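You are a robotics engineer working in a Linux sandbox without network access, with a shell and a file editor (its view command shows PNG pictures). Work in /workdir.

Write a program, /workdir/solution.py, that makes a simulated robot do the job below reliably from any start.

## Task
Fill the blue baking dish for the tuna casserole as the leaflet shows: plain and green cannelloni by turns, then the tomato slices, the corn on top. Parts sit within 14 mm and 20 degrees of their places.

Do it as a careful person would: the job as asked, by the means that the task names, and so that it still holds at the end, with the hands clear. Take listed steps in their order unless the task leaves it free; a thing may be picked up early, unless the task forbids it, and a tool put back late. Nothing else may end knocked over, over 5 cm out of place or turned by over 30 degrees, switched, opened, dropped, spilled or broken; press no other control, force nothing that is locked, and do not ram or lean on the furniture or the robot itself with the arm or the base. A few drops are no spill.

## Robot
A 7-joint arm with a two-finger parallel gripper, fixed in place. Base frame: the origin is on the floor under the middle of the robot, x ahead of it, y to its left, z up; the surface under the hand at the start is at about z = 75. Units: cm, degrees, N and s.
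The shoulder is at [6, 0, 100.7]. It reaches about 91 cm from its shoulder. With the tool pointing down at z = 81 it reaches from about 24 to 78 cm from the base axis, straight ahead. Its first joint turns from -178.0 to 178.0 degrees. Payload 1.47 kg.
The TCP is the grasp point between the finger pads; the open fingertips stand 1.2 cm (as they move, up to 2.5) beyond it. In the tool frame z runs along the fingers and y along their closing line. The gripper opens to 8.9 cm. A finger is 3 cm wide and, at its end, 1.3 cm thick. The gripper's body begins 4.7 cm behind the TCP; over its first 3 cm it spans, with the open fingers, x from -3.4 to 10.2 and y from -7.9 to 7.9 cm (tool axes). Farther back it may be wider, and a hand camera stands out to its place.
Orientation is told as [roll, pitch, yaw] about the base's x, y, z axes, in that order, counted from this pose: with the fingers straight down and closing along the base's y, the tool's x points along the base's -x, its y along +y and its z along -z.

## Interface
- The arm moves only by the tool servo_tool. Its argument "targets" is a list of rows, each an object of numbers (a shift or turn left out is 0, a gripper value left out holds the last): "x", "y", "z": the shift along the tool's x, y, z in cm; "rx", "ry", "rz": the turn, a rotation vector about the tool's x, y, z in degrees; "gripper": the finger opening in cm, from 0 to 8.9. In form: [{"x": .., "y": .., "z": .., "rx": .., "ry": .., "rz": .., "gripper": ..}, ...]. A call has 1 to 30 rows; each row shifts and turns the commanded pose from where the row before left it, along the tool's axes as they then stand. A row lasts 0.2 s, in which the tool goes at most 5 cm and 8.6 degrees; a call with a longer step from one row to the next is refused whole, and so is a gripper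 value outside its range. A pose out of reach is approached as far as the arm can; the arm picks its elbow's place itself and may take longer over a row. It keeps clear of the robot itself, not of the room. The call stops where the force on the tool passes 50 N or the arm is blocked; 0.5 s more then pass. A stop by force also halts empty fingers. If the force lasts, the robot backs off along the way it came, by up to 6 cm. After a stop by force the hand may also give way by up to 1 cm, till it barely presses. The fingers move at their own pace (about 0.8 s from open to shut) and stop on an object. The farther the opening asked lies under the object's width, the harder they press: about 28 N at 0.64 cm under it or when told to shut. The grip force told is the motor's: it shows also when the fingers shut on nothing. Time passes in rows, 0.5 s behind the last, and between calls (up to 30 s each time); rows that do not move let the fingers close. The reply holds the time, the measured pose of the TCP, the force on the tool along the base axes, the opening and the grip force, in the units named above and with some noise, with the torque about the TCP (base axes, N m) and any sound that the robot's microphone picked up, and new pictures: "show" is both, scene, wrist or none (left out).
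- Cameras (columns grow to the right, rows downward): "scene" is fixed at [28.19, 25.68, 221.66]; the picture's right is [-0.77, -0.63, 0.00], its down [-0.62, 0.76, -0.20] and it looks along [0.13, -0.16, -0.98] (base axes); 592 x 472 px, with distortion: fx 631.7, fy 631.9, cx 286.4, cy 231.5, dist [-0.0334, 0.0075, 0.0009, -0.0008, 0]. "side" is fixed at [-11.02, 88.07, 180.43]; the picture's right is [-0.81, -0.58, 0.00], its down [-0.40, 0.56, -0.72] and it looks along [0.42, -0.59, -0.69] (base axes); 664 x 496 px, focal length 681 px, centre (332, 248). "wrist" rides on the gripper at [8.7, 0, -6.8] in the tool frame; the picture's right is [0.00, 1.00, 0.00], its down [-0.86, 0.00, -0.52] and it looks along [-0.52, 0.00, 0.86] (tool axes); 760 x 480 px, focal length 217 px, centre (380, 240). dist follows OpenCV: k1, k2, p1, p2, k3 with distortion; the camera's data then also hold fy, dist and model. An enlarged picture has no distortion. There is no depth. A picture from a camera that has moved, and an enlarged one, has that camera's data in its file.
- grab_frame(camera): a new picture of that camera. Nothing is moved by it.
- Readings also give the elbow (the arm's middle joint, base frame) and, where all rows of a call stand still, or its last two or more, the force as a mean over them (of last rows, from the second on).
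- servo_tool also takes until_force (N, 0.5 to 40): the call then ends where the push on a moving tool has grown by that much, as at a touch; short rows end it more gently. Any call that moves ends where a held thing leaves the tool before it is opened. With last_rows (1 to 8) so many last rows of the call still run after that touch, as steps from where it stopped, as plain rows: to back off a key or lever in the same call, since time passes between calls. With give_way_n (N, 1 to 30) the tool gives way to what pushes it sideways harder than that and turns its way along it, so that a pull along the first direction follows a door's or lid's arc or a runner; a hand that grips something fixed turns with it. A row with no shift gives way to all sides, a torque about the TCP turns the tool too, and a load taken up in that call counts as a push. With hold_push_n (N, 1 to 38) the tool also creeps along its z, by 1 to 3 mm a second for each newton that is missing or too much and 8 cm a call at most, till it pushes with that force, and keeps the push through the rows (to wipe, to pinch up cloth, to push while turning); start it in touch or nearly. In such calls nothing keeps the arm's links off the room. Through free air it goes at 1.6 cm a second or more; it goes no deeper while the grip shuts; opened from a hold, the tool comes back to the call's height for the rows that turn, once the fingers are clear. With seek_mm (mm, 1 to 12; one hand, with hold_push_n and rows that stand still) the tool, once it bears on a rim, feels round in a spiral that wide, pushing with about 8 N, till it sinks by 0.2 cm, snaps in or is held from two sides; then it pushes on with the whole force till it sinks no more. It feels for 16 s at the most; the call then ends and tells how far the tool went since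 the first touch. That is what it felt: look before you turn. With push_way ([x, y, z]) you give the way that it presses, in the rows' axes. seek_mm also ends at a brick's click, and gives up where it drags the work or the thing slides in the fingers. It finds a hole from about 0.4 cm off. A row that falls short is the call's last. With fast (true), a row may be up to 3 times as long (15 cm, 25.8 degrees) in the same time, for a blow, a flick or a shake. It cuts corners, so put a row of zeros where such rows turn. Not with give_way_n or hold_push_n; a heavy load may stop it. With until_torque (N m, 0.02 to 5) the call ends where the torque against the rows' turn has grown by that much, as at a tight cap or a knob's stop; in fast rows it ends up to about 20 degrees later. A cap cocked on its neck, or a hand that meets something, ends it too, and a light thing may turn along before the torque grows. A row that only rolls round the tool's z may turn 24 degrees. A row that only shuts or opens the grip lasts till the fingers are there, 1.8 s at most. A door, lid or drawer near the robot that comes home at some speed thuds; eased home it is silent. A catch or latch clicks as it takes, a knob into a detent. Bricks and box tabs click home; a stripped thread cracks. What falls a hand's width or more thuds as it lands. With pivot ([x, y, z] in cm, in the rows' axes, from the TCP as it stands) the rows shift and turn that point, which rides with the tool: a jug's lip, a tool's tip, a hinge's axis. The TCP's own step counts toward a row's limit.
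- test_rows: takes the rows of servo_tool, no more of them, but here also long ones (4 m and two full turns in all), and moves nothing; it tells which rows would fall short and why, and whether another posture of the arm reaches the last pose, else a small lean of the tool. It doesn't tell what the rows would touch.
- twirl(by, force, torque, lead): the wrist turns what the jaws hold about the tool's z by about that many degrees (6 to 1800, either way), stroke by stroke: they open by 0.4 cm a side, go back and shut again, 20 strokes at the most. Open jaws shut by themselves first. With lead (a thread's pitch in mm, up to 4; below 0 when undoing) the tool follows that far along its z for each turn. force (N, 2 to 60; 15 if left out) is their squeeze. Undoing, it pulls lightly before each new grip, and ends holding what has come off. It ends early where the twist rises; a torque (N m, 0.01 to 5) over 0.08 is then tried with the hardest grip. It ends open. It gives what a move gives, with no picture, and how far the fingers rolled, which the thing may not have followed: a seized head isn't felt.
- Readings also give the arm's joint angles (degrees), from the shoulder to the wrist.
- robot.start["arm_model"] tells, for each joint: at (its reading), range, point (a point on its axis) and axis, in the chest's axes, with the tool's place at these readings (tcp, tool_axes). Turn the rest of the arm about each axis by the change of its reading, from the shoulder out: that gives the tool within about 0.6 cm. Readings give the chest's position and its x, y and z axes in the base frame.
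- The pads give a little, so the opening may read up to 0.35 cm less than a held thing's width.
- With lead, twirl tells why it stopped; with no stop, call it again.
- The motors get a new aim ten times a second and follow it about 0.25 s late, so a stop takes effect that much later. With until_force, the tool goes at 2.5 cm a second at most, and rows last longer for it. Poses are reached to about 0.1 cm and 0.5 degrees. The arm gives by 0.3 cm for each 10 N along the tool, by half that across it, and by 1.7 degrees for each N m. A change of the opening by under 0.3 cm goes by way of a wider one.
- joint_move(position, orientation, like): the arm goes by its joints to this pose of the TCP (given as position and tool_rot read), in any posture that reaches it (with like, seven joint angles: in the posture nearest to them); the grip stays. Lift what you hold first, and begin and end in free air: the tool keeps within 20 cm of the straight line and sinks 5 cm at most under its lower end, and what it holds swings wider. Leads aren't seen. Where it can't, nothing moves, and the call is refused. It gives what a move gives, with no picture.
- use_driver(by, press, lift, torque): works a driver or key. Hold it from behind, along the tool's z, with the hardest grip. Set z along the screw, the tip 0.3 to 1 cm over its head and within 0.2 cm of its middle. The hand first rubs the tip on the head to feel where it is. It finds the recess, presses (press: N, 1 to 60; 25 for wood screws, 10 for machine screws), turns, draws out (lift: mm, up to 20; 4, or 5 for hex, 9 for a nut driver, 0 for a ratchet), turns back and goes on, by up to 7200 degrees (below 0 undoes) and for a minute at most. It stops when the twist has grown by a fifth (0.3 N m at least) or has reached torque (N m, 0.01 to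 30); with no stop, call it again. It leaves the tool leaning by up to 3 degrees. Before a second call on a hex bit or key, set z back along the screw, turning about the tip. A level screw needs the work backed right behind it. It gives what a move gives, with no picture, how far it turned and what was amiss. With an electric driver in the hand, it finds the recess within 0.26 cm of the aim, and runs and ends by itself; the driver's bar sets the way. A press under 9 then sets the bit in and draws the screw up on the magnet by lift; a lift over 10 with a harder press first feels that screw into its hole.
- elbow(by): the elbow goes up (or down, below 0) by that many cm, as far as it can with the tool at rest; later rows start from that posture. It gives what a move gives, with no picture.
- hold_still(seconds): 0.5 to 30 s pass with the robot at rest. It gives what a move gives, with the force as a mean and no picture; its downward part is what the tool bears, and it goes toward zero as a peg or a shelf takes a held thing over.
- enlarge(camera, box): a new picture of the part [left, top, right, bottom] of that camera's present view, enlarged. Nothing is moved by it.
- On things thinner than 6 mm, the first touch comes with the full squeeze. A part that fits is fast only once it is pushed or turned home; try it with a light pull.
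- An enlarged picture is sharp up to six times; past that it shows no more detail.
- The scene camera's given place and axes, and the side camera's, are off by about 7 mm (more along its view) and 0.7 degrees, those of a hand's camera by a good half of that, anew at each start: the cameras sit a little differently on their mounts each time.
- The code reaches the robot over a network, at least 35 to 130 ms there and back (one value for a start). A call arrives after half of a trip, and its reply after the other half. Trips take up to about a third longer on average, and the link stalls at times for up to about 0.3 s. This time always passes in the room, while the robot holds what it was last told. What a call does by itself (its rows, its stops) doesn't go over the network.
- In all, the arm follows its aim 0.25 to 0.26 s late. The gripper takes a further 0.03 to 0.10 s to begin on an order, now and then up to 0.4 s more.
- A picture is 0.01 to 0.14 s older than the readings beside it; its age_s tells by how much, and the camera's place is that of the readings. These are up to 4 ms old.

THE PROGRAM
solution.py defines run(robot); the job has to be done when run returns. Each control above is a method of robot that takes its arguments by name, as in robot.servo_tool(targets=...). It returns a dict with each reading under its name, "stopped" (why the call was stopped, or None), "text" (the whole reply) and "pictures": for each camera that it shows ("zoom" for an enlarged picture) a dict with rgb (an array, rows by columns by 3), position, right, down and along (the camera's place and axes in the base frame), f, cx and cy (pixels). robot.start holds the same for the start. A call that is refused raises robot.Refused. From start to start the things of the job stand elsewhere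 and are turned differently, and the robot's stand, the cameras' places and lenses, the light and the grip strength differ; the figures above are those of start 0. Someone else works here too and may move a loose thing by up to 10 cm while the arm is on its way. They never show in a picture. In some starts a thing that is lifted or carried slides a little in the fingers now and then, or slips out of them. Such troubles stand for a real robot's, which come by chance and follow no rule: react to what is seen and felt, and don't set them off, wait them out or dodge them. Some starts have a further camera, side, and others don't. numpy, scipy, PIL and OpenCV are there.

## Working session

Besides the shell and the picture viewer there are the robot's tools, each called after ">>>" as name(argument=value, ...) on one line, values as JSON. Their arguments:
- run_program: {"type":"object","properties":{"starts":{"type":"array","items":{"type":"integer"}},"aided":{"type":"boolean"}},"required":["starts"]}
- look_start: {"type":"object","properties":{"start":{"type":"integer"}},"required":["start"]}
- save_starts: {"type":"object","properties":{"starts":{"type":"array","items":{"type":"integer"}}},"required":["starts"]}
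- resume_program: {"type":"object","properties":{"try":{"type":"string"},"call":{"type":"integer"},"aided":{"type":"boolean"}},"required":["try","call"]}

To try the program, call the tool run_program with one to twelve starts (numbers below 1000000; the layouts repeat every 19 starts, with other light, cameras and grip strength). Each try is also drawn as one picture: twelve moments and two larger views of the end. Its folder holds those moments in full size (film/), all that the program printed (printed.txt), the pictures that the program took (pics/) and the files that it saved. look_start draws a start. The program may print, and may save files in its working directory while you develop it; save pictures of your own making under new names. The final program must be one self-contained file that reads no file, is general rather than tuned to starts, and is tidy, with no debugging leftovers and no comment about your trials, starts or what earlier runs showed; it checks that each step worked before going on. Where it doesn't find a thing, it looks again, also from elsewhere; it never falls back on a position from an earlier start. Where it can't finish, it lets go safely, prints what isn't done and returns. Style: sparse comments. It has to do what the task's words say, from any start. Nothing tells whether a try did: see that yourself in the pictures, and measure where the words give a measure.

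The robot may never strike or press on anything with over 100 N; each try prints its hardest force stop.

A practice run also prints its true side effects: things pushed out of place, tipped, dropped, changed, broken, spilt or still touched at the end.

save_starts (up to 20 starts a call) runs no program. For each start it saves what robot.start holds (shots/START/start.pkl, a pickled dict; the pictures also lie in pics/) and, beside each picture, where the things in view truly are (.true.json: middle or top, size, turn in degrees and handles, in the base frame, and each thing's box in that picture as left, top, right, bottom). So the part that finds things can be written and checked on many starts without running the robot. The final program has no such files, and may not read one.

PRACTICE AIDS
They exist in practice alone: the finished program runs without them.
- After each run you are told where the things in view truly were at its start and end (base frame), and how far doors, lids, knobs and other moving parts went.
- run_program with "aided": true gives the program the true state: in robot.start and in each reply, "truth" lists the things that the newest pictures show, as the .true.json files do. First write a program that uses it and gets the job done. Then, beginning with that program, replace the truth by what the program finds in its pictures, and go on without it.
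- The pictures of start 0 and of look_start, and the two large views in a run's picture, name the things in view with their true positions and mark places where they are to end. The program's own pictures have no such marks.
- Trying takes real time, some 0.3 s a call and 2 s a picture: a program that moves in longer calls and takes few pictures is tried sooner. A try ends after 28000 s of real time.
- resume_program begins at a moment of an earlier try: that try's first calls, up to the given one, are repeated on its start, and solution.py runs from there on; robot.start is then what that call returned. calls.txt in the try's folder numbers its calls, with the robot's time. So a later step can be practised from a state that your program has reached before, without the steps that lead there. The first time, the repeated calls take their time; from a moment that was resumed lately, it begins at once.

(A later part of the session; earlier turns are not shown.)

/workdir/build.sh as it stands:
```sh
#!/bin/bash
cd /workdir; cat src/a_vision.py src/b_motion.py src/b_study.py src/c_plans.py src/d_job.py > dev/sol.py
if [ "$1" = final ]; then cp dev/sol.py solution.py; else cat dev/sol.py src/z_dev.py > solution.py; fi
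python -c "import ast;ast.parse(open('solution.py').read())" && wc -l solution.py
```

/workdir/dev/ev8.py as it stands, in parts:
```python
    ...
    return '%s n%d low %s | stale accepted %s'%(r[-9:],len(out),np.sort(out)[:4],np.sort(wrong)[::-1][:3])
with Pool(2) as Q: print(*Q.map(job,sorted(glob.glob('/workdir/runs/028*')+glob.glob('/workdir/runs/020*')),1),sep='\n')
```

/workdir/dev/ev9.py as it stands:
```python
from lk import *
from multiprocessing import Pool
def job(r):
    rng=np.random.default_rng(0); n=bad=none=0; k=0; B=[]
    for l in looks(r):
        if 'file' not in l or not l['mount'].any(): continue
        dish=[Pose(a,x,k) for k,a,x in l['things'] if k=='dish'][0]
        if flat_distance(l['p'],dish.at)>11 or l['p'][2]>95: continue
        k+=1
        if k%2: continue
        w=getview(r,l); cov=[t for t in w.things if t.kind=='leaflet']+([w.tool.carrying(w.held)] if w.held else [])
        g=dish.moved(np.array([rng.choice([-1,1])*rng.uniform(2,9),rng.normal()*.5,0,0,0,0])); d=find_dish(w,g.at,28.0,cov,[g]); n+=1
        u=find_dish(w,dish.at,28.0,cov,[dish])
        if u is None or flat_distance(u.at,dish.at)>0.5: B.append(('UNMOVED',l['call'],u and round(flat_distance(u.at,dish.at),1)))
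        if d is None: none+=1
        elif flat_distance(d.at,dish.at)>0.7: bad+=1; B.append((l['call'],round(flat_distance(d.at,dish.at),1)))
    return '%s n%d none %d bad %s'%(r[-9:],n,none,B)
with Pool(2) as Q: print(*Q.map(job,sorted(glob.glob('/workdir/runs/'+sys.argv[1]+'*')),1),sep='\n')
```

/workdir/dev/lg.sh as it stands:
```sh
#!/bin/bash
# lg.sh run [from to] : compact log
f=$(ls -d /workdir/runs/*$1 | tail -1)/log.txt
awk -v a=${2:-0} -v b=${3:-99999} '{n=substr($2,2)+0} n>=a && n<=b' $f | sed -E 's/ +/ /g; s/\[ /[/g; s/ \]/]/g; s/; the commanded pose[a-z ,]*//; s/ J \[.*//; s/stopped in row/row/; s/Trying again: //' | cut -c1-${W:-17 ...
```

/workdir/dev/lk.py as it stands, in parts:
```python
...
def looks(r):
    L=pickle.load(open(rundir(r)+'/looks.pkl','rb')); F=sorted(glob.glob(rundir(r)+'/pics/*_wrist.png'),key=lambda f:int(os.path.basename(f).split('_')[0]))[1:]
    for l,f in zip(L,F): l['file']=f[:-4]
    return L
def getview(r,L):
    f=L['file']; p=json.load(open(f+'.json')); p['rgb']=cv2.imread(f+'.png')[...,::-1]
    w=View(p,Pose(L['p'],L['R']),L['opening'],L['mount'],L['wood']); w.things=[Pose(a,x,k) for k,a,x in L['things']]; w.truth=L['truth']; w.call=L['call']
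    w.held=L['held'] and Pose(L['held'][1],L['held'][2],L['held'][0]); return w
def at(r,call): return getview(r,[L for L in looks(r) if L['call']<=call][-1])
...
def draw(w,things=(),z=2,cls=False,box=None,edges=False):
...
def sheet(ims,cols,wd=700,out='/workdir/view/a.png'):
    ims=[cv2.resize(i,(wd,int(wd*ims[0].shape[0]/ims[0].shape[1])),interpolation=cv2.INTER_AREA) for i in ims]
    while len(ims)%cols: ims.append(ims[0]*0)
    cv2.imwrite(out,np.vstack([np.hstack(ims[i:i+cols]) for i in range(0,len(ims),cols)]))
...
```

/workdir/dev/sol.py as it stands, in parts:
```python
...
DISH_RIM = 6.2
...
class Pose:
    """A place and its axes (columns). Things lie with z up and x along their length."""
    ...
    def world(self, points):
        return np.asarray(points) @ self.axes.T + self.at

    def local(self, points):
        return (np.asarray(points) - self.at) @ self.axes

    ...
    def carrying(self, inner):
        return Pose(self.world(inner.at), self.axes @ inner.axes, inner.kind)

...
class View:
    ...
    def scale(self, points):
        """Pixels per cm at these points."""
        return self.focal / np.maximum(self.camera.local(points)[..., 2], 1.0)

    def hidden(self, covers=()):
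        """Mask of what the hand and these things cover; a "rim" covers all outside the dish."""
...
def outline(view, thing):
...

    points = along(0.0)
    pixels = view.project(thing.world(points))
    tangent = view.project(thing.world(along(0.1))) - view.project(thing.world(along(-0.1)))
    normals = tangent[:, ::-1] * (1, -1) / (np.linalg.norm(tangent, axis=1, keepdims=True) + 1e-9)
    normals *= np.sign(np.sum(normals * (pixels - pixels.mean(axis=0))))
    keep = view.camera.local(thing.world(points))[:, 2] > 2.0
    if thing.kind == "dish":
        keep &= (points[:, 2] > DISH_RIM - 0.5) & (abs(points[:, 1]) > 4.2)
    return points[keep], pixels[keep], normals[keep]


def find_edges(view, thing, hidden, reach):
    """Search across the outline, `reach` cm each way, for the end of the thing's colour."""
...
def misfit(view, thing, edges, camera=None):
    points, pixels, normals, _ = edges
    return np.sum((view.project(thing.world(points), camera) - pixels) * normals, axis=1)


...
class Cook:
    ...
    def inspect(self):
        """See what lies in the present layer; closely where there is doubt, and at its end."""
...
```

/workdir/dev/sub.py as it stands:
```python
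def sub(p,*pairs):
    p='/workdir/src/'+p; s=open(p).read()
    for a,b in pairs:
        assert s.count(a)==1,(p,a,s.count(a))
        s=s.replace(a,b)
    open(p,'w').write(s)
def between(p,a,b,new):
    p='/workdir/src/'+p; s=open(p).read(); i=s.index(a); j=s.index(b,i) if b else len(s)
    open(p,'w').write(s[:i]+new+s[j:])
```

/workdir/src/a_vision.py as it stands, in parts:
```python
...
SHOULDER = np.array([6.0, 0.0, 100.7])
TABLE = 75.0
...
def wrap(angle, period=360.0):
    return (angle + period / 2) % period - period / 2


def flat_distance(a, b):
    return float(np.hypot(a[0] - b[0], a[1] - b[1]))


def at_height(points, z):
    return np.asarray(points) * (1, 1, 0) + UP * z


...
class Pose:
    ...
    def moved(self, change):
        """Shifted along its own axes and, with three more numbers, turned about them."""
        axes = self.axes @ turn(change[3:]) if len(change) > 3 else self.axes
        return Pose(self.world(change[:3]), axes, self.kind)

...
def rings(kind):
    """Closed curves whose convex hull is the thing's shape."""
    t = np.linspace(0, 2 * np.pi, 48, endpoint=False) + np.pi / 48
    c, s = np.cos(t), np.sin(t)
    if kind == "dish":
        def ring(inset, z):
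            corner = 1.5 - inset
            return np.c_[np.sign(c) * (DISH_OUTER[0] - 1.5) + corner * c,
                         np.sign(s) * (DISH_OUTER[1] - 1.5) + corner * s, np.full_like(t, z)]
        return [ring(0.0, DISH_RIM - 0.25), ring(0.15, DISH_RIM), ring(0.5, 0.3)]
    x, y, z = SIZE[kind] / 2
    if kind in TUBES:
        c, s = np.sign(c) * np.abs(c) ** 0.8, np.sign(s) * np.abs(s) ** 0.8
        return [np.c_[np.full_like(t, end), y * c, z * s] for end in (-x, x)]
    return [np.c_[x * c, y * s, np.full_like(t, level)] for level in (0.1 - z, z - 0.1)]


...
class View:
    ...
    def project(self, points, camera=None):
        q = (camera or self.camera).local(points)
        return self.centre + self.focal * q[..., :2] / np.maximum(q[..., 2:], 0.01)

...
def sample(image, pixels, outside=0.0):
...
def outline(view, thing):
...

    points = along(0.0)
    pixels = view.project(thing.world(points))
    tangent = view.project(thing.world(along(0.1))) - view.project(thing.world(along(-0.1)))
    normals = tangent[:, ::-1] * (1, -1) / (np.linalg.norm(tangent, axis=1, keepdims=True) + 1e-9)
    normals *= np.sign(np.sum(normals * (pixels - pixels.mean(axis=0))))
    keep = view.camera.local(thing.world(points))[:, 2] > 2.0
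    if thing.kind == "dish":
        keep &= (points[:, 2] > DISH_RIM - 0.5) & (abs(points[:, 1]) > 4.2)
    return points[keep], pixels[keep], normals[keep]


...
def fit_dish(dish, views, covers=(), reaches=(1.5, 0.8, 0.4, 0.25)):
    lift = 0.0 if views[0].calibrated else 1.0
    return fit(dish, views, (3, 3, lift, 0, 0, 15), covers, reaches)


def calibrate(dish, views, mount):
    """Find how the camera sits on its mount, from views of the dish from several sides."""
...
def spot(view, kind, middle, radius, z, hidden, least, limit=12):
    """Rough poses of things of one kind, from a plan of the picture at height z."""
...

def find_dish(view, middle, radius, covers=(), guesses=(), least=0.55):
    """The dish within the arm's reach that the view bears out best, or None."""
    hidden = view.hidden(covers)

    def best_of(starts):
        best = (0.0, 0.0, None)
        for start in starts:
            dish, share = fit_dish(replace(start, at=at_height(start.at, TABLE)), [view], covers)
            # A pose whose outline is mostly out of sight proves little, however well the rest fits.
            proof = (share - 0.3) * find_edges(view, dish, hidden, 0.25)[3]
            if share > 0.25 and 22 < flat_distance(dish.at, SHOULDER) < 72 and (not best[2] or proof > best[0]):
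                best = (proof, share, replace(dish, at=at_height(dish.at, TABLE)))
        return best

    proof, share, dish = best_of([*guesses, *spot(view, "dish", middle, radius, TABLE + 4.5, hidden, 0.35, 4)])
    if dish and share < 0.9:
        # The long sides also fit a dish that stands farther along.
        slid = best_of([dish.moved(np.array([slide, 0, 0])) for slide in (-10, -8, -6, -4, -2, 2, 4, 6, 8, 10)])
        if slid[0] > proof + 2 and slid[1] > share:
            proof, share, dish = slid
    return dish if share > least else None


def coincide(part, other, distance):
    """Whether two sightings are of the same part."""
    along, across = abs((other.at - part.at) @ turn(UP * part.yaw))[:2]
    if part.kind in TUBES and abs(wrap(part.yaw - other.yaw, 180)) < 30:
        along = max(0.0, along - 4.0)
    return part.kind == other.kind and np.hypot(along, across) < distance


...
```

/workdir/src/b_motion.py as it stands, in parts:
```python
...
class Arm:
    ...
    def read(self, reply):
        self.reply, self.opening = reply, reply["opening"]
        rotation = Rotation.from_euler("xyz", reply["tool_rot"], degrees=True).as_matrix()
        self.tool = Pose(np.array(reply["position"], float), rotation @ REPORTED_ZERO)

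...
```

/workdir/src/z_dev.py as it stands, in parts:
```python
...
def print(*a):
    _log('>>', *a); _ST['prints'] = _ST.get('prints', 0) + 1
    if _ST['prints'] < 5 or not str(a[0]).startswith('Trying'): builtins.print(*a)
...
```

```bash
cd /workdir/dev; cat > t.py <<'E'
from lk import *
import sol,inspect
src=inspect.getsource(sol.outline).replace("(points[:, 2] > DISH_RIM - 0.5) & (abs(points[:, 1]) > 4.2)","abs(points[:, 1]) > 4.2")
ns=dict(vars(sol)); exec(src,ns); full=ns['outline']; old=sol.outline
R=[]
for r in sorted(glob.glob('/workdir/runs/028*'))[::2]:
  L=looks(r)
  for i,l in enumerate(L[:-1]):
    if 'file' not in l or not l['mount'].any() or not l['held'] : continue
    w=getview(r,l); dish=[Pose(a,x,k) for k,a,x in L[i-1]['things'] if k=='dish'][0]
    cov=[t for t in w.things if t.kind=='leaflet']+[w.tool.carrying(w.held)]
    sol.outline=full; e=find_edges(w,dish,w.hidden(cov),.6); sol.outline=old
    m=-misfit(w,dish,e)/w.scale(dish.world(e[0])); low=e[0][:,2]<1; cam=dish.local(w.camera.at)
    side=np.sign(e[0][:,1])==np.sign(cam[1])
    if (low&side).sum()>10: R.append((abs(cam[1]),cam[2],np.median(m[low&side]),m[low&side].std(),(low&side).sum(),1))
    elif (side&~low).sum()>10: R.append((abs(cam[1]),cam[2],np.median(m[side&~low]),m[side&~low].std(),(side&~low).sum(),0))
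R=np.array(R); R=R[np.argsort(R[:,0])]; print(R[::2].round(2))
E
python t.py
```

```text
[[ 2.12 20.27 -0.05  0.05 51.    0.  ]
 [ 3.97 17.65  0.11  0.07 62.    0.  ]
 [ 4.1  17.8   0.01  0.03 44.    0.  ]
 [ 4.63 18.18  0.01  0.06 62.    0.  ]
 [ 4.68 17.66 -0.01  0.06 62.    0.  ]
 [ 4.83 17.97  0.07  0.05 47.    0.  ]
 [ 4.92 18.    0.03  0.03 62.    0.  ]
 [ 4.95 17.73  0.01  0.04 62.    0.  ]
 [ 5.33 19.7   0.04  0.04 63.    0.  ]
 [ 5.4  44.03 -0.03  0.16 62.    0.  ]
 [ 5.58 18.01  0.02  0.03 53.    0.  ]
 [ 5.85 17.97  0.03  0.06 63.    0.  ]
 [ 5.95 18.05  0.09  0.04 49.    0.  ]
 [ 5.99 18.19  0.04  0.05 63.    0.  ]
 [ 6.03 18.57  0.05  0.03 48.    0.  ]
 [ 6.15 18.29  0.06  0.02 50.    0.  ]
 [ 6.39 18.34  0.06  0.02 52.    0.  ]
 [ 6.76 17.89  0.11  0.07 63.    0.  ]
 [ 6.86 18.32  0.05  0.03 51.    0.  ]
 [ 6.92 16.76  0.03  0.05 47.    0.  ]
 [ 6.95 17.92  0.07  0.05 57.    0.  ]
 [ 8.24 17.47  0.04  0.03 50.    0.  ]
 [ 8.37 17.7   0.01  0.04 63.    0.  ]
 [ 8.8  18.01 -0.17  0.04 42.    1.  ]
 [ 8.87 18.02 -0.16  0.05 42.    1.  ]
 [ 8.89 17.96 -0.04  0.04 42.    1.  ]
 [ 8.9  18.03 -0.07  0.03 42.    1.  ]
 [ 8.93 18.44 -0.13  0.04 42.    1.  ]
 [ 8.97 18.23 -0.12  0.04 42.    1.  ]
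 [ 9.06 18.54 -0.21  0.04 42.    1.  ]
 [ 9.1  18.24 -0.18  0.03 42.    1.  ]
 [ 9.19 18.31 -0.25  0.05 42.    1.  ]
 [ 9.28 18.22 -0.23  0.07 42.    1.  ]
 [ 9.59 18.15 -0.17  0.07 42.    1.  ]
 [ 9.65 18.28 -0.22  0.13 42.    1.  ]
 [ 9.71 18.1  -0.19  0.06 43.    1.  ]
 [ 9.76 17.69 -0.31  0.1  43.    1.  ]
 [ 9.9  17.57 -0.31  0.11 42.    1.  ]
 [ 9.97 17.4  -0.34  0.12 42.    1.  ]
 [10.6  17.32 -0.51  0.05 42.    1.  ]
 [10.67 17.99 -0.54  0.07 33.    1.  ]
 [10.69 18.02 -0.5   0.06 29.    1.  ]
 [10.8  17.62 -0.52  0.02 31.    1.  ]
 [11.08 18.1  -0.56  0.03 33.    1.  ]
 [11.17 18.37 -0.57  0.03 33.    1.  ]
 [11.36 17.95 -0.53  0.03 21.    1.  ]
 [11.48 17.93 -0.53  0.02 19.    1.  ]
 [11.57 17.99 -0.56  0.03 25.    1.  ]
 [11.67 17.98 -0.56  0.02 18.    1.  ]
 [11.78 17.62 -0.56  0.03 13.    1.  ]
 [11.85 18.32  0.01  0.24 31.    0.  ]
 [11.94 18.13 -0.03  0.23 27.    0.  ]
 [12.25 17.99 -0.58  0.04 23.    1.  ]
 [12.52 18.15 -0.59  0.03 36.    1.  ]
 [12.63 17.71 -0.02  0.23 29.    0.  ]]
```

```bash
cd /workdir/dev; cp sol.py sol_old.py; cat > e.py <<'E'
from sub import *
sub('a_vision.py',('ring(0.5, 0.3)]','ring(1.05, 0.3)]'),
('''        keep &= (points[:, 2] > DISH_RIM - 0.5) & (abs(points[:, 1]) > 4.2)''','''        # The handles spoil the outline at the ends.
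        keep &= abs(points[:, 1]) > 4.2'''))
E
python e.py; cd ..; ./build.sh; cd dev; cat > t.py <<'E'
from lk import *
import sol,sol_old
from multiprocessing import Pool
def job(r):
    L=looks(r); i=[i for i,l in enumerate(L) if l['mount'].any()][0]; out=[r[-9:]]
    td=[t for l in L[:i] for t in l['truth'] if t['name'][:4]=='blue'][-1]
    for m in (sol_old,sol):
        vs=[getview(r,l) for l in L[i-3:i]]
        d=m.find_dish(vs[1],td['centre'],28.0); mo,d,s=m.calibrate(d,vs,np.zeros(6))
        out.append('%s %.2f %s'%(mo,s,(d.at-td['centre'])[:2]))
        far=[getview(r,l) for l in L[:i-3]]
        out.append([('%.2f'%m.fit_dish(f,[v])[1] if (f:=m.find_dish(v,SHOULDER,75.0)) and flat_distance(f.at,td['centre'])<3 else '-' if not f else 'X') for v in far])
    return out
with Pool(2) as Q:
    for o in Q.map(job,sorted(glob.glob('/workdir/runs/028*')),1): print(o[0],o[1],*o[2],'\n         ',o[3],*o[4])
E
python t.py; python ev9.py 030
```

```text
1878 solution.py
start2014 [-0.41 -0.31 -0.42  0.07 -0.14 -0.04] 0.97 [0.08 0.11] 0.90 0.96 0.97 0.98 
          [-0.41 -0.31 -0.42  0.07 -0.14 -0.04] 0.97 [0.08 0.11] 0.90 0.90 0.97 0.88
start2015 [ 0.1   0.36  0.14 -0.92  0.02  0.01] 0.95 [-0.03 -0.17] 0.97 0.94 0.98 0.97 
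          [ 0.1   0.36  0.14 -0.92  0.02  0.01] 0.95 [-0.03 -0.17] 0.91 0.85 0.98 0.93
start2016 [-0.09 -0.81 -0.42 -0.5   0.12  0.07] 0.92 [ 0.09 -0.04] 0.97 1.00 0.93 0.92 
          [-0.09 -0.81 -0.42 -0.5   0.12  0.07] 0.92 [ 0.09 -0.04] 0.73 0.95 0.93 0.89
start2017 [-0.12  0.12  0.35 -0.05 -0.18 -0.06] 0.98 [-0.02  0.03] 1.00 - 0.98 - 
          [-0.12  0.12  0.35 -0.05 -0.18 -0.06] 0.98 [-0.02  0.03] 0.95 - 0.98 -
start2020 [-0.13 -0.3   0.04 -0.43 -0.08 -0.03] 0.99 [-0.11  0.  ] 0.98 0.90 0.94 0.96 
          [-0.13 -0.3   0.04 -0.43 -0.08 -0.03] 0.99 [-0.11  0.  ] 0.87 0.77 0.94 0.96
start2021 [-0.09 -0.14 -0.11 -0.36 -0.3  -0.08] 0.99 [-0.11  0.07] 0.96 - 0.93 - 
          [-0.09 -0.14 -0.11 -0.36 -0.3  -0.08] 0.99 [-0.11  0.07] 0.96 - 0.92 -
start2022 [-0.1  -0.2   0.05 -0.27 -0.19 -0.08] 0.98 [ 0.13 -0.01] 0.99 - 0.97 0.98 
          [-0.1  -0.2   0.05 -0.27 -0.19 -0.08] 0.98 [ 0.13 -0.01] 0.87 - 0.97 0.89
start2023 [ 0.36 -0.29  0.22 -0.21 -0.08 -0.07] 0.96 [-0.06 -0.  ] 0.88 0.96 0.96 0.98 
          [ 0.36 -0.29  0.22 -0.21 -0.08 -0.07] 0.96 [-0.06 -0.  ] 0.86 0.88 0.96 0.94
start2024 [ 0.35 -0.28 -0.27 -0.31  0.23  0.05] 0.98 [-0.16  0.05] 1.00 0.90 0.97 0.95 
          [ 0.35 -0.28 -0.27 -0.31  0.23  0.05] 0.98 [-0.16  0.05] 0.89 0.78 0.97 0.97
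start2027 [ 0.44 -0.27 -0.5  -0.73  0.08  0.04] 0.97 [-0.16  0.11] 0.97 0.87 0.90 0.98 
          [ 0.44 -0.27 -0.5  -0.73  0.08  0.04] 0.97 [-0.16  0.11] 0.84 0.84 0.90 0.91
start2029 [-0.44  0.05  0.67 -0.17 -0.07 -0.02] 0.92 [ 0.08 -0.08] 0.98 1.00 0.96 0.96 
          [-0.44  0.05  0.67 -0.17 -0.07 -0.02] 0.92 [ 0.08 -0.08] 0.80 0.87 0.96 0.87
start2031 [-0.45 -0.2   0.03 -0.09 -0.04  0.01] 0.95 [-0.05 -0.06] 0.94 - 1.00 - 
          [-0.45 -0.2   0.03 -0.09 -0.04  0.01] 0.95 [-0.05 -0.06] 0.80 - 1.00 -
start2034 n28 none 2 bad [('UNMOVED', 327, None)]
start2035 n31 none 0 bad []
start2036 n38 none 1 bad [(487, 0.7), ('UNMOVED', 507, 1.4), (507, 5.7), ('UNMOVED', 527, None)]
start2040 n28 none 0 bad []
start2042 n60 none 6 bad [('UNMOVED', 335, None), ('UNMOVED', 355, None), ('UNMOVED', 486, None), ('UNMOVED', 516, None), ('UNMOVED', 592, 0.7), ('UNMOVED', 674, 0.5), ('UNMOVED', 723, None)]
start2047 n28 none 0 bad []
```

```bash
cd /workdir/dev; cat > e.py <<'E'
from sub import *
sub('a_vision.py',('''        # The handles spoil the outline at the ends.
        keep &= abs(points[:, 1]) > 4.2''','''        # The handles spoil the outline at the ends, and the rounded foot does from afar.
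        keep &= (abs(points[:, 1]) > 4.2) & ((points[:, 2] > DISH_RIM - 0.5) | (view.scale(thing.at) > 8))'''))
E
python e.py; cd ..; ./build.sh; cd dev; python - <<'E'
s=open('ev9.py').read()
s=s.replace("        k+=1\n","        if not l['held'] and not (min(abs(l['p'][2]-89.5),abs(l['p'][2]-90.5))<.15 and l['R'][2,2]<-.999): continue\n        k+=1\n").replace("if k%2: continue","if k%2 and not l['held']: continue")
open('ev9.py','w').write(s)
E
python ev9.py 030; python ev9.py 028
```

```text
1878 solution.py
start2034 n33 none 2 bad [('UNMOVED', 327, None)]
start2035 n36 none 1 bad []
start2036 n46 none 1 bad [('UNMOVED', 127, 8.1), (127, 8.1), ('UNMOVED', 131, 5.9), (131, 5.9), ('UNMOVED', 135, 3.7), (135, 3.7), ('UNMOVED', 357, 6.1), (357, 5.8), ('UNMOVED', 507, 1.4), (507, 6.4), ('UNMOVED', 527, None)]
start2040 n36 none 1 bad [(329, 3.9), ('UNMOVED', 428, None)]
start2042 n65 none 3 bad [('UNMOVED', 355, 0.7), (355, 0.7), ('UNMOVED', 454, 0.7), ('UNMOVED', 486, 0.5), ('UNMOVED', 516, 1.0), ('UNMOVED', 592, 0.7), ('UNMOVED', 680, None)]
start2047 n40 none 0 bad []
start2014 n28 none 0 bad []
start2015 n36 none 0 bad [('UNMOVED', 284, None)]
start2016 n32 none 0 bad []
start2017 n34 none 0 bad []
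start2020 n28 none 0 bad []
start2021 n28 none 0 bad [('UNMOVED', 155, 6.0), (155, 4.0)]
start2022 n36 none 1 bad []
start2023 n30 none 0 bad [(300, 3.9)]
start2024 n35 none 0 bad []
start2027 n30 none 1 bad [('UNMOVED', 317, None)]
start2029 n27 none 0 bad []
start2031 n28 none 0 bad []
```

```bash
cd /workdir/dev; cat > t.py <<'E'
from lk import *
ims=[]
for r,c in (('030_start2034',327),('030_start2036',357),('030_start2040',428),('028_start2015',284),('028_start2021',155),('028_start2027',317)):
    w=at(r,c); dish=[t for t in w.things if t.kind=='dish'][0]
    cov=[t for t in w.things if t.kind=='leaflet']+([w.tool.carrying(w.held)] if w.held else [])
    hid=w.hidden(cov); print(r,dish.local(w.camera.at))
    for g in [dish,*spot(w,'dish',dish.at,28,TABLE+4.5,hid,0.35,4)]:
        d,s=fit_dish(replace(g,at=at_height(g.at,TABLE)),[w],cov); n=find_edges(w,d,hid,.25)[3]
        print(dish.local(g.at),dish.local(d.at),'%.0f'%wrap(d.yaw-dish.yaw,180),'%.2f'%s,n,'%.1f'%((s-.3)*n))
    u=find_dish(w,dish.at,28.0,cov,[dish])
    ims.append(draw(w,[dish],edges=True))
sheet(ims,3,660)
E
python t.py
```

```text
030_start2034 [-6.66 11.71 17.86]
[0. 0. 0.] [-0.13 -0.22  0.  ] -2 0.48 104 18.8
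[ 4.67 -0.16  4.5 ] [4.88 0.4  0.  ] -5 0.15 100 -15.0
030_start2036 [  1.38 -10.42  18.41]
[0. 0. 0.] [ 0.04 -0.13  0.  ] -0 0.62 120 38.0
[-5.9  -2.36  4.5 ] [-4.68 -4.83  0.  ] -90 0.34 77 2.9
030_start2040 [18.73 -2.06 15.66]
[0. 0. 0.] [ 0.26 -0.04  0.  ] -1 0.53 86 19.7
[2.   0.79 4.5 ] [ 0.29 -0.04  0.  ] -1 0.51 85 17.5
[-14.86 -17.75   4.5 ] [-14.86 -17.75   0.  ] 90 0.00 25 -7.5
028_start2015 [-6.63 11.06 17.98]
[0. 0. 0.] [-0.26 -0.05  0.  ] -1 0.55 102 25.4
[4.24 0.27 4.5 ] [ 3.32 -0.24  0.  ] -2 0.44 109 15.3
028_start2021 [-1.37 10.14 18.25]
[0. 0. 0.] [0.09 0.09 0.  ] -0 0.58 110 31.0
[ 0.2 -1.   4.5] [0.1 0.1 0. ] -0 0.62 110 35.0
028_start2027 [-6.39 11.91 17.93]
[0. 0. 0.] [-0.23 -0.3   0.  ] -2 0.50 103 20.1
[4.25 0.2  4.5 ] [4.2  0.51 0.  ] -7 0.10 108 -21.9
```

View /workdir/view/a.png

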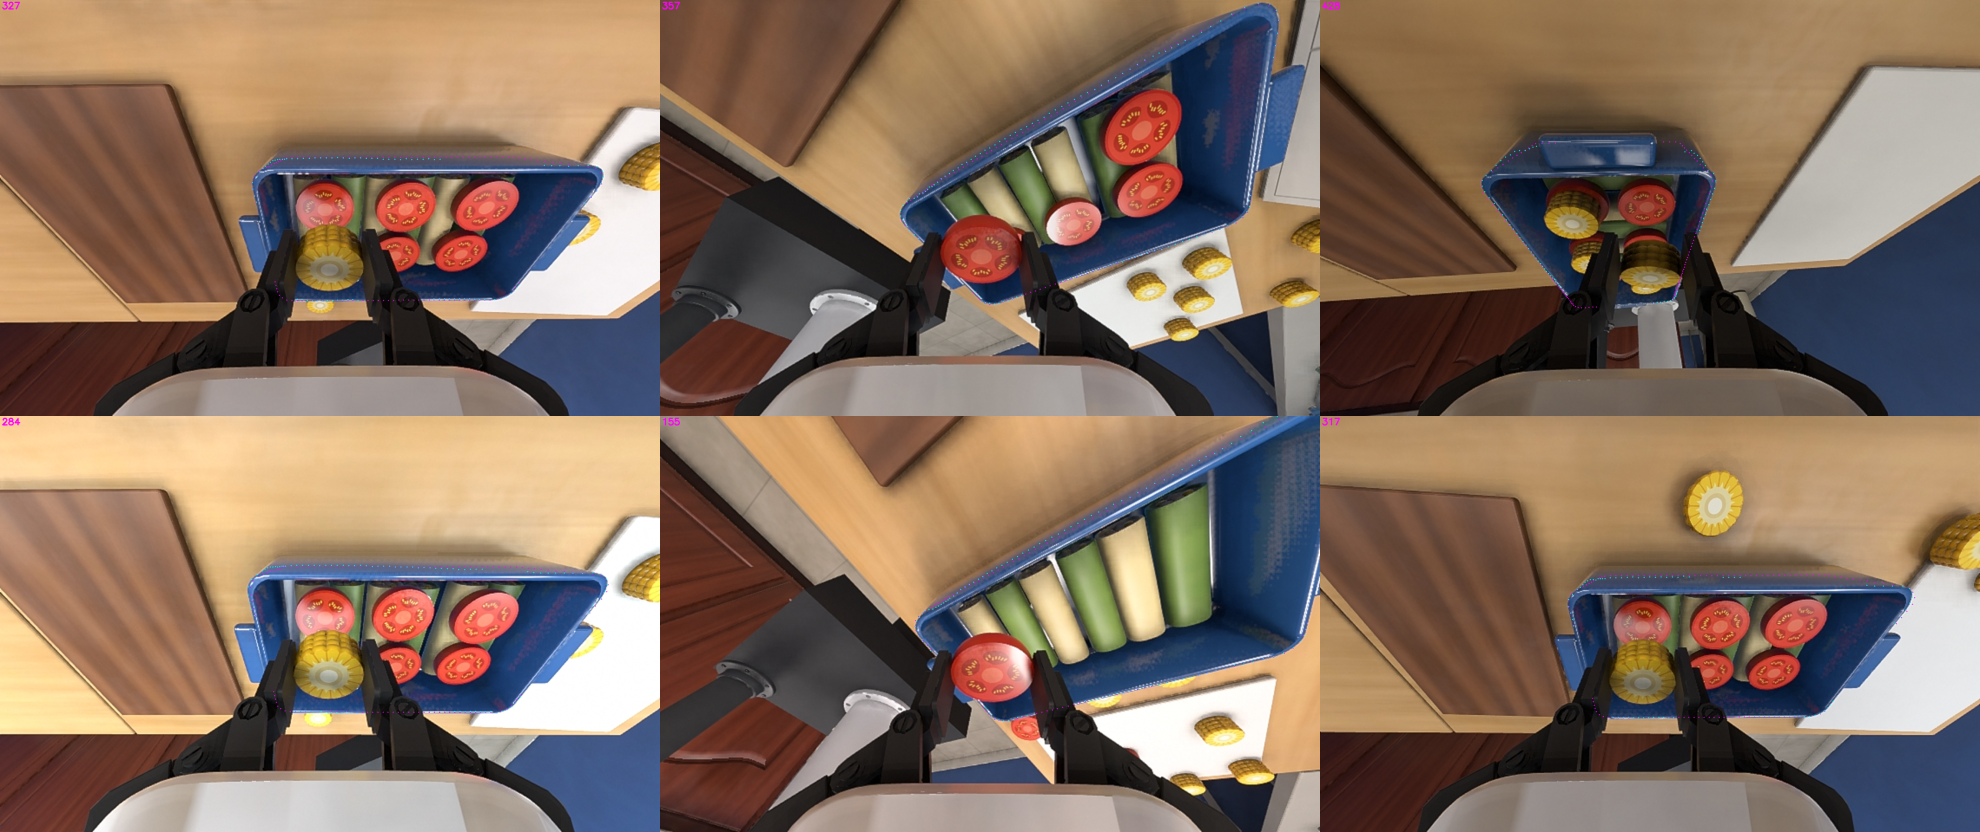

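```bash
cd /workdir/dev; cat > e.py <<'E'
from sub import *
sub('a_vision.py',('ring(1.05, 0.3)]','ring(0.5, 0.3)]'),('''        # The handles spoil the outline at the ends, and the rounded foot does from afar.
        keep &= (abs(points[:, 1]) > 4.2) & ((points[:, 2] > DISH_RIM - 0.5) | (view.scale(thing.at) > 8))''',
'''        # The outer wall mirrors the table, and the handles break the outline at the ends.
        keep &= (points[:, 2] > DISH_RIM - 0.5) & (abs(points[:, 1]) > 4.2)'''))
between('a_vision.py','def find_dish(','def coincide(','''def lengthwise_error(view, dish, hidden):
    """How far along the blue of the long rims lies; their edges alone would fit anywhere."""
    x, slides = np.arange(-24, 24.1, 0.5), np.arange(-11, 11.1, 0.5)
    pixels = view.project(dish.world([[(along, side, DISH_RIM - 0.1) for along in x] for side in (-6.9, 6.9)]))
    blue = np.sum((sample(view.maps["dish"], pixels) - 0.4) * (1 - sample(hidden, pixels, 1.0)), axis=0)
    return max(slides, key=lambda slide: blue[abs(x - slide) < 11.7].sum() - 0.3 * abs(slide))


def find_dish(view, middle, radius, covers=(), guesses=(), least=0.55):
    """The dish within the arm's reach that the view bears out best, or None."""
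    hidden, best = view.hidden(covers), None
    for guess in (*guesses, *spot(view, "dish", middle, radius, TABLE + 4.5, hidden, 0.35, 4)):
        dish, share = fit_dish(replace(guess, at=at_height(guess.at, TABLE)), [view], covers)
        if share > 0.2 and abs(error := lengthwise_error(view, dish, hidden)) > 1.2:
            dish, share = fit_dish(dish.moved(np.array([error, 0, 0])), [view], covers)
        if share > least and 22 < flat_distance(dish.at, SHOULDER) < 72:
            best, least = replace(dish, at=at_height(dish.at, TABLE)), share
    return best


''')
E
python e.py; cd ..; ./build.sh; cd dev; python ev9.py 030; python ev9.py 028
```

```text
1875 solution.py
start2034 n33 none 0 bad []
start2035 n36 none 1 bad []
start2036 n46 none 2 bad [(125, 3.8), ('UNMOVED', 127, 8.0), (127, 8.0), ('UNMOVED', 131, 5.9), (131, 5.9), (133, 3.2), ('UNMOVED', 135, 3.7), (135, 3.7), ('UNMOVED', 487, None), ('UNMOVED', 507, None)]
start2040 n36 none 0 bad []
start2042 n65 none 2 bad [('UNMOVED', 355, 0.7), (355, 0.7), ('UNMOVED', 454, 0.6), ('UNMOVED', 486, 0.5), ('UNMOVED', 516, 1.1), (516, 1.0), ('UNMOVED', 554, None), ('UNMOVED', 680, None)]
start2047 n40 none 0 bad []
start2014 n28 none 0 bad []
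start2015 n36 none 0 bad []
start2016 n32 none 0 bad []
start2017 n34 none 0 bad []
start2020 n28 none 0 bad [(283, 1.2)]
start2021 n28 none 0 bad []
start2022 n36 none 1 bad []
start2023 n30 none 0 bad []
start2024 n35 none 0 bad []
start2027 n30 none 0 bad []
start2029 n27 none 1 bad [('UNMOVED', 301, None)]
start2031 n28 none 0 bad []
```

```bash
cd /workdir/dev; ./lg.sh 028_start2029 298 306; cat > t.py <<'E'
from lk import *
ims=[]
for r,c in (('030_start2036',125),('028_start2029',301),('030_start2042',355),('030_start2042',454)):
    w=at(r,c); dish=[t for t in w.things if t.kind=='dish'][0]
    cov=[t for t in w.things if t.kind=='leaflet']+([w.tool.carrying(w.held)] if w.held else [])
    hid=w.hidden(cov); print(r,dish.local(w.camera.at))
    for g in [dish,*spot(w,'dish',dish.at,28,TABLE+4.5,hid,0.35,4),*[dish.moved(np.array([s,0,0])) for s in (-8,-4,4,8)]]:
        d,s=fit_dish(replace(g,at=at_height(g.at,TABLE)),[w],cov); n=find_edges(w,d,hid,.25)[3]
        print(dish.local(g.at),dish.local(d.at),'%.0f'%wrap(d.yaw-dish.yaw,180),'%.2f'%s,n,lengthwise_error(w,d,hid))
    ims.append(draw(w,[dish],edges=True)); 
    if c in(125,301): ims.append(draw(w,[dish],cls=True))
sheet(ims,3,660)
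E
python t.py
```

```text
 591 #298 grip 2.60 -> 4.13 23.8 F [-0.1, -0.4, 0.0]
 596 #302 held change [0.02 0.08 0.07] 1 share 0.97
 599 #304 dish moved inf
 599 #304 over: dish [-0.23 0.11 -0.11] yaw 1 tilt 0/0 | held [0.02 0.04 -0.02] yaw 0 tilt 24/25
 602 #306 held change [-0.01 0.03 0.02] 0 share 1.00
 602 #306 over: dish [0.11 0.18 0.] yaw 1 tilt 0/0 | held [-0. 0.09 -0.06] yaw 0 tilt 1/1
030_start2036 [ 6.59 -8.8  18.35]
[0. 0. 0.] [-0.07 -0.09  0.  ] 0 0.78 31 0.0
[ 0.43 -0.13  4.5 ] [-0.06 -0.08  0.  ] 0 0.78 31 0.0
[-8. -0.  0.] [-8.  0.  0.] -1 0.60 50 7.0
[-4.  0.  0.] [-3.87 -0.05  0.  ] -1 0.73 31 3.5
[ 4. -0.  0.] [ 2.87 -0.24  0.  ] -2 0.26 44 -4.0
[8. 0. 0.] [ 8.76 -0.21  0.  ] -1 0.23 44 -8.5
028_start2029 [-10.84   9.82  17.26]
[0. 0. 0.] [0.02 0.08 0.  ] -0 0.52 42 0.0
[-8.  0.  0.] [-8.18  0.35  0.  ] 1 0.33 48 8.0
[-4. -0.  0.] [-3.77  0.46  0.  ] -0 0.31 48 3.5
[4. 0. 0.] [4.   0.39 0.  ] -1 0.60 25 -4.0
[ 8. -0.  0.] [7.49 0.32 0.  ] -1 0.54 27 -7.5
030_start2042 [-40.92 -19.24  23.74]
[0. 0. 0.] [-0.46 -0.53  0.  ] 1 0.95 42 0.0
[-0.85  0.28  4.5 ] [-0.48 -0.52  0.  ] 1 0.95 42 0.0
[  5.15 -30.25   4.5 ] [  5.15 -30.25   0.  ] 5 0.00 37 -11.0
[-8. -0.  0.] [-6.21 -0.63  0.  ] 1 0.52 58 5.5
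[-4. -0.  0.] [-3.97 -0.59  0.  ] 1 0.70 53 3.5
[4. 0. 0.] [ 3.94 -0.44  0.  ] 1 0.73 34 -4.5
[8. 0. 0.] [ 6.89 -0.34  0.  ] 2 0.76 26 -7.5
030_start2042 [-43.16 -20.53  22.34]
[0. 0. 0.] [-0.39 -0.52  0.  ] 1 0.96 57 0.0
[35.64 -0.47  4.5 ] [35.64 -0.47  0.  ] -85 0.00 51 -8.5
[6.36 0.72 4.5 ] [ 5.75 -0.42  0.  ] 1 0.53 57 6.0
[-8.  0.  0.] [-5.56 -0.61  0.  ] 1 0.58 57 5.0
[-4.  0.  0.] [-0.58 -0.55  0.  ] 1 1.00 57 0.0
[ 4. -0.  0.] [ 3.42 -0.46  0.  ] 1 0.61 57 -4.0
[ 8. -0.  0.] [ 7.73 -0.39  0.  ] 1 0.47 57 -8.0
```

View /workdir/view/a.png

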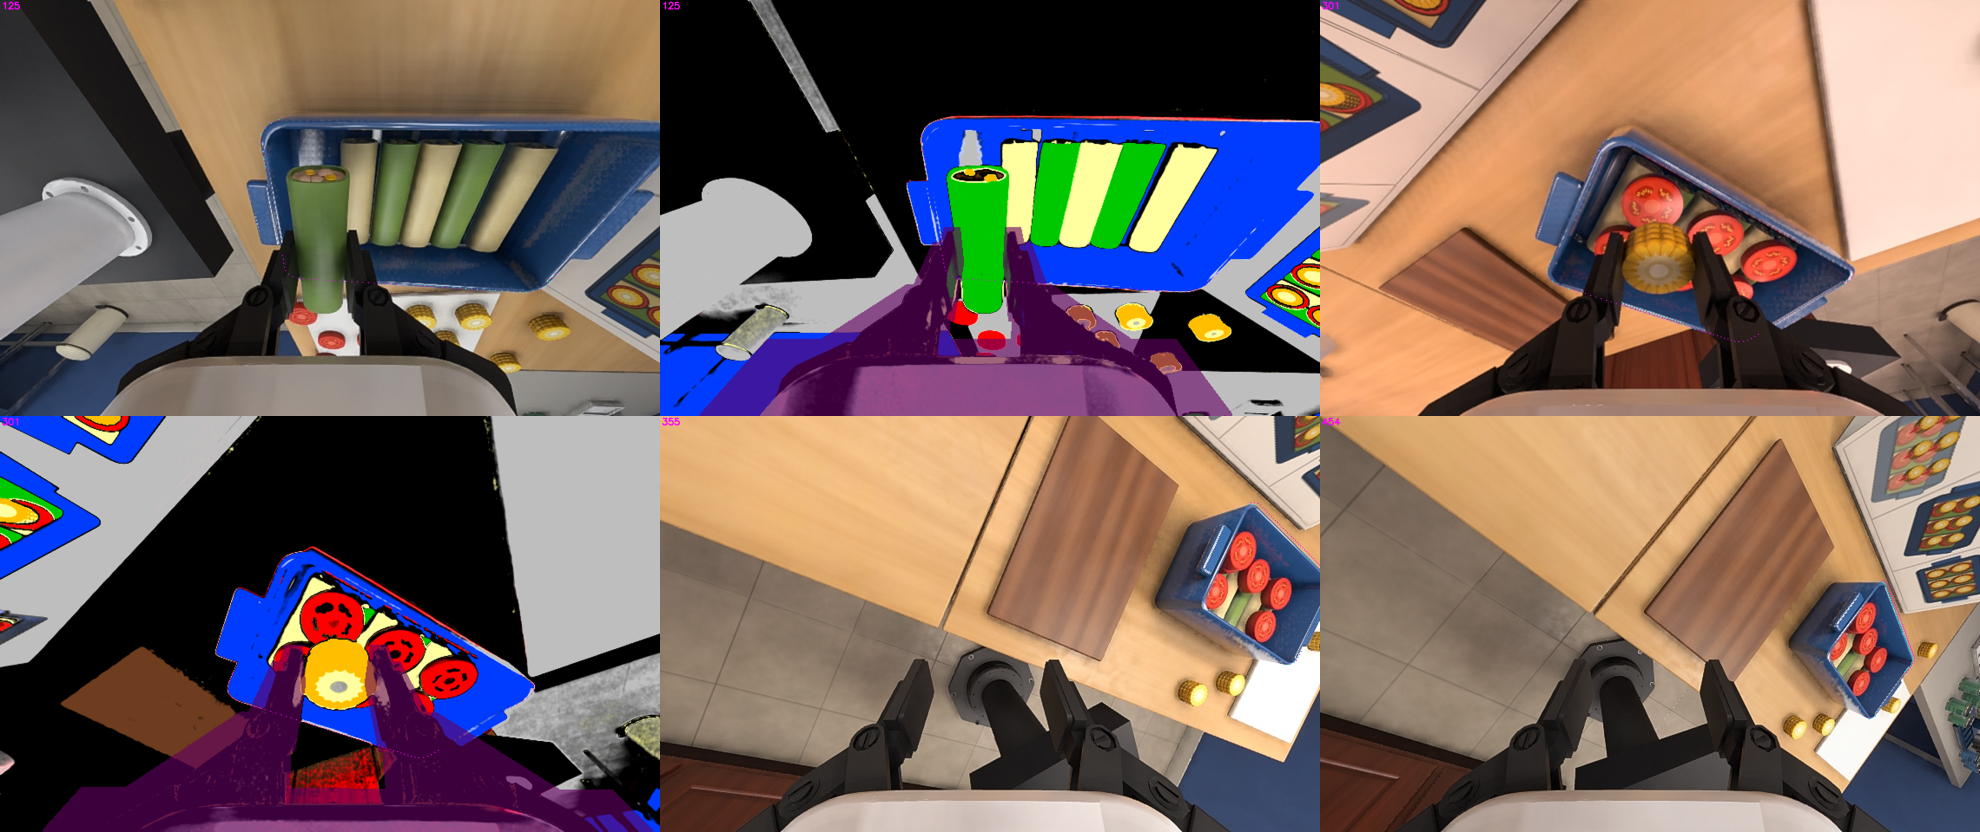

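```bash
cd /workdir/dev; cat > e.py <<'E'
from sub import *
between('a_vision.py','def find_dish(','def coincide(','''def find_dish(view, middle, radius, covers=(), guesses=(), least=0.55):
    """The dish within the arm's reach that the view bears out best, or None."""
    hidden, best = view.hidden(covers), None
    for dish in (*guesses, *spot(view, "dish", middle, radius, TABLE + 4.5, hidden, 0.35, 4)):
        error = 0.0
        for _ in range(3):
            dish, share = fit_dish(replace(dish, at=at_height(dish.world((error, 0, 0)), TABLE)), [view], covers)
            error = lengthwise_error(view, dish, hidden)
            if share < 0.15 or abs(error) < 1.8:
                break
        if share > least and abs(error) < 1.8 and 22 < flat_distance(dish.at, SHOULDER) < 72:
            best, least = replace(dish, at=at_height(dish.at, TABLE)), share
    return best


''')
E
python e.py; cd ..; ./build.sh; cd dev; cat > t.py <<'E'
from lk import *
from multiprocessing import Pool
def job(r):
    L=looks(r); i=[i for i,l in enumerate(L) if l['mount'].any()][0]
    td=[t for l in L[:i] for t in l['truth'] if t['name'][:4]=='blue'][-1]
    out=[r[-9:]]
    for l in L[:i]:
        v=getview(r,l); f=find_dish(v,SHOULDER,75.0)
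        out.append('-' if not f else 'X' if flat_distance(f.at,td['centre'])>3 else '%.2f/%.1f'%(fit_dish(f,[v])[1],lengthwise_error(v,f,v.hand)))
    return out
with Pool(2) as Q:
    for o in Q.map(job,sorted(glob.glob('/workdir/runs/02[89]*')),1): print(*o)
E
python t.py; python ev9.py 029; python ev9.py 030_start203
```

```text
1878 solution.py
start2014 0.90/0.0 0.96/0.0 0.97/0.5 0.98/0.0 0.93/0.0 0.91/0.0 0.93/0.0
start2015 0.97/-0.5 0.94/0.0 0.98/0.0 0.97/-1.5 0.76/-0.5 0.90/0.0 0.88/1.0
start2016 0.76/0.5 1.00/0.0 0.93/-0.5 0.92/0.0 0.80/0.0 0.95/0.0 0.81/0.0
start2017 1.00/0.0 - 0.98/0.0 - 0.81/0.0 0.96/0.0 0.93/0.0
start2020 0.98/-0.5 0.90/0.0 0.94/0.0 0.96/-0.5 0.82/0.0 0.96/0.0 0.92/0.0
start2021 0.96/0.0 - 0.93/0.0 - 0.72/0.0 0.96/0.5 0.89/0.0
start2022 0.99/0.5 - 0.97/0.0 0.98/0.0 0.91/0.0 0.92/0.0 0.87/0.0
start2023 0.88/0.0 0.96/0.0 0.96/0.0 0.98/-0.5 0.85/0.0 0.93/0.0 0.92/0.0
start2024 1.00/0.0 0.90/0.0 0.97/0.0 0.95/-0.5 0.98/0.0 0.98/0.0 0.85/0.0
start2027 0.97/-0.5 0.87/-0.5 0.90/0.0 0.98/-1.0 0.94/-0.5 0.86/0.0 0.82/1.0
start2029 0.98/0.5 1.00/0.0 0.96/0.0 0.98/-1.5 0.92/0.0 0.86/0.0 0.81/0.0
start2031 0.94/0.5 - 1.00/0.0 - 0.91/0.0 0.93/0.0 0.83/0.0
start2018 0.90/0.0 0.96/0.5 0.99/-0.5 0.94/0.0 0.86/0.0 0.90/0.0 0.87/0.0
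start2019 0.95/1.0 0.91/0.0 0.96/0.0 1.00/0.0 0.89/0.0 0.98/0.0 0.86/-0.5
start2025 0.84/1.0 - 0.94/0.0 0.98/0.0 0.86/0.0 0.95/0.0 0.89/0.0
start2026 0.94/0.0 1.00/0.5 0.91/0.0 0.92/-2.0 0.91/-1.0 0.88/0.0 0.89/0.0
start2028 0.94/0.5 - 0.97/-0.5 0.96/0.0 0.88/0.5 0.94/0.0 0.82/1.0
start2030 0.90/0.5 0.92/0.0 0.96/0.0 0.96/0.0 0.87/0.0 0.90/0.0 0.84/0.0
start2032 0.97/0.5 0.94/0.0 0.94/0.0 0.98/-0.5 0.85/0.0 0.95/0.0 0.81/0.0
start2033 0.89/0.5 - 0.95/0.0 1.00/0.0 0.83/0.0 0.92/0.0 0.84/0.0
start2018 n34 none 0 bad []
start2019 n34 none 0 bad []
start2025 n36 none 0 bad []
start2026 n34 none 0 bad []
start2028 n60 none 1 bad []
start2030 n37 none 0 bad []
start2032 n48 none 0 bad []
start2033 n37 none 0 bad [(89, 1.4)]
start2034 n33 none 0 bad []
start2035 n36 none 1 bad []
start2036 n46 none 2 bad [('UNMOVED', 127, 8.0), (127, 8.0), ('UNMOVED', 131, 5.9), (131, 5.9), ('UNMOVED', 135, 3.7), (135, 3.7), ('UNMOVED', 487, None), ('UNMOVED', 507, None)]
```

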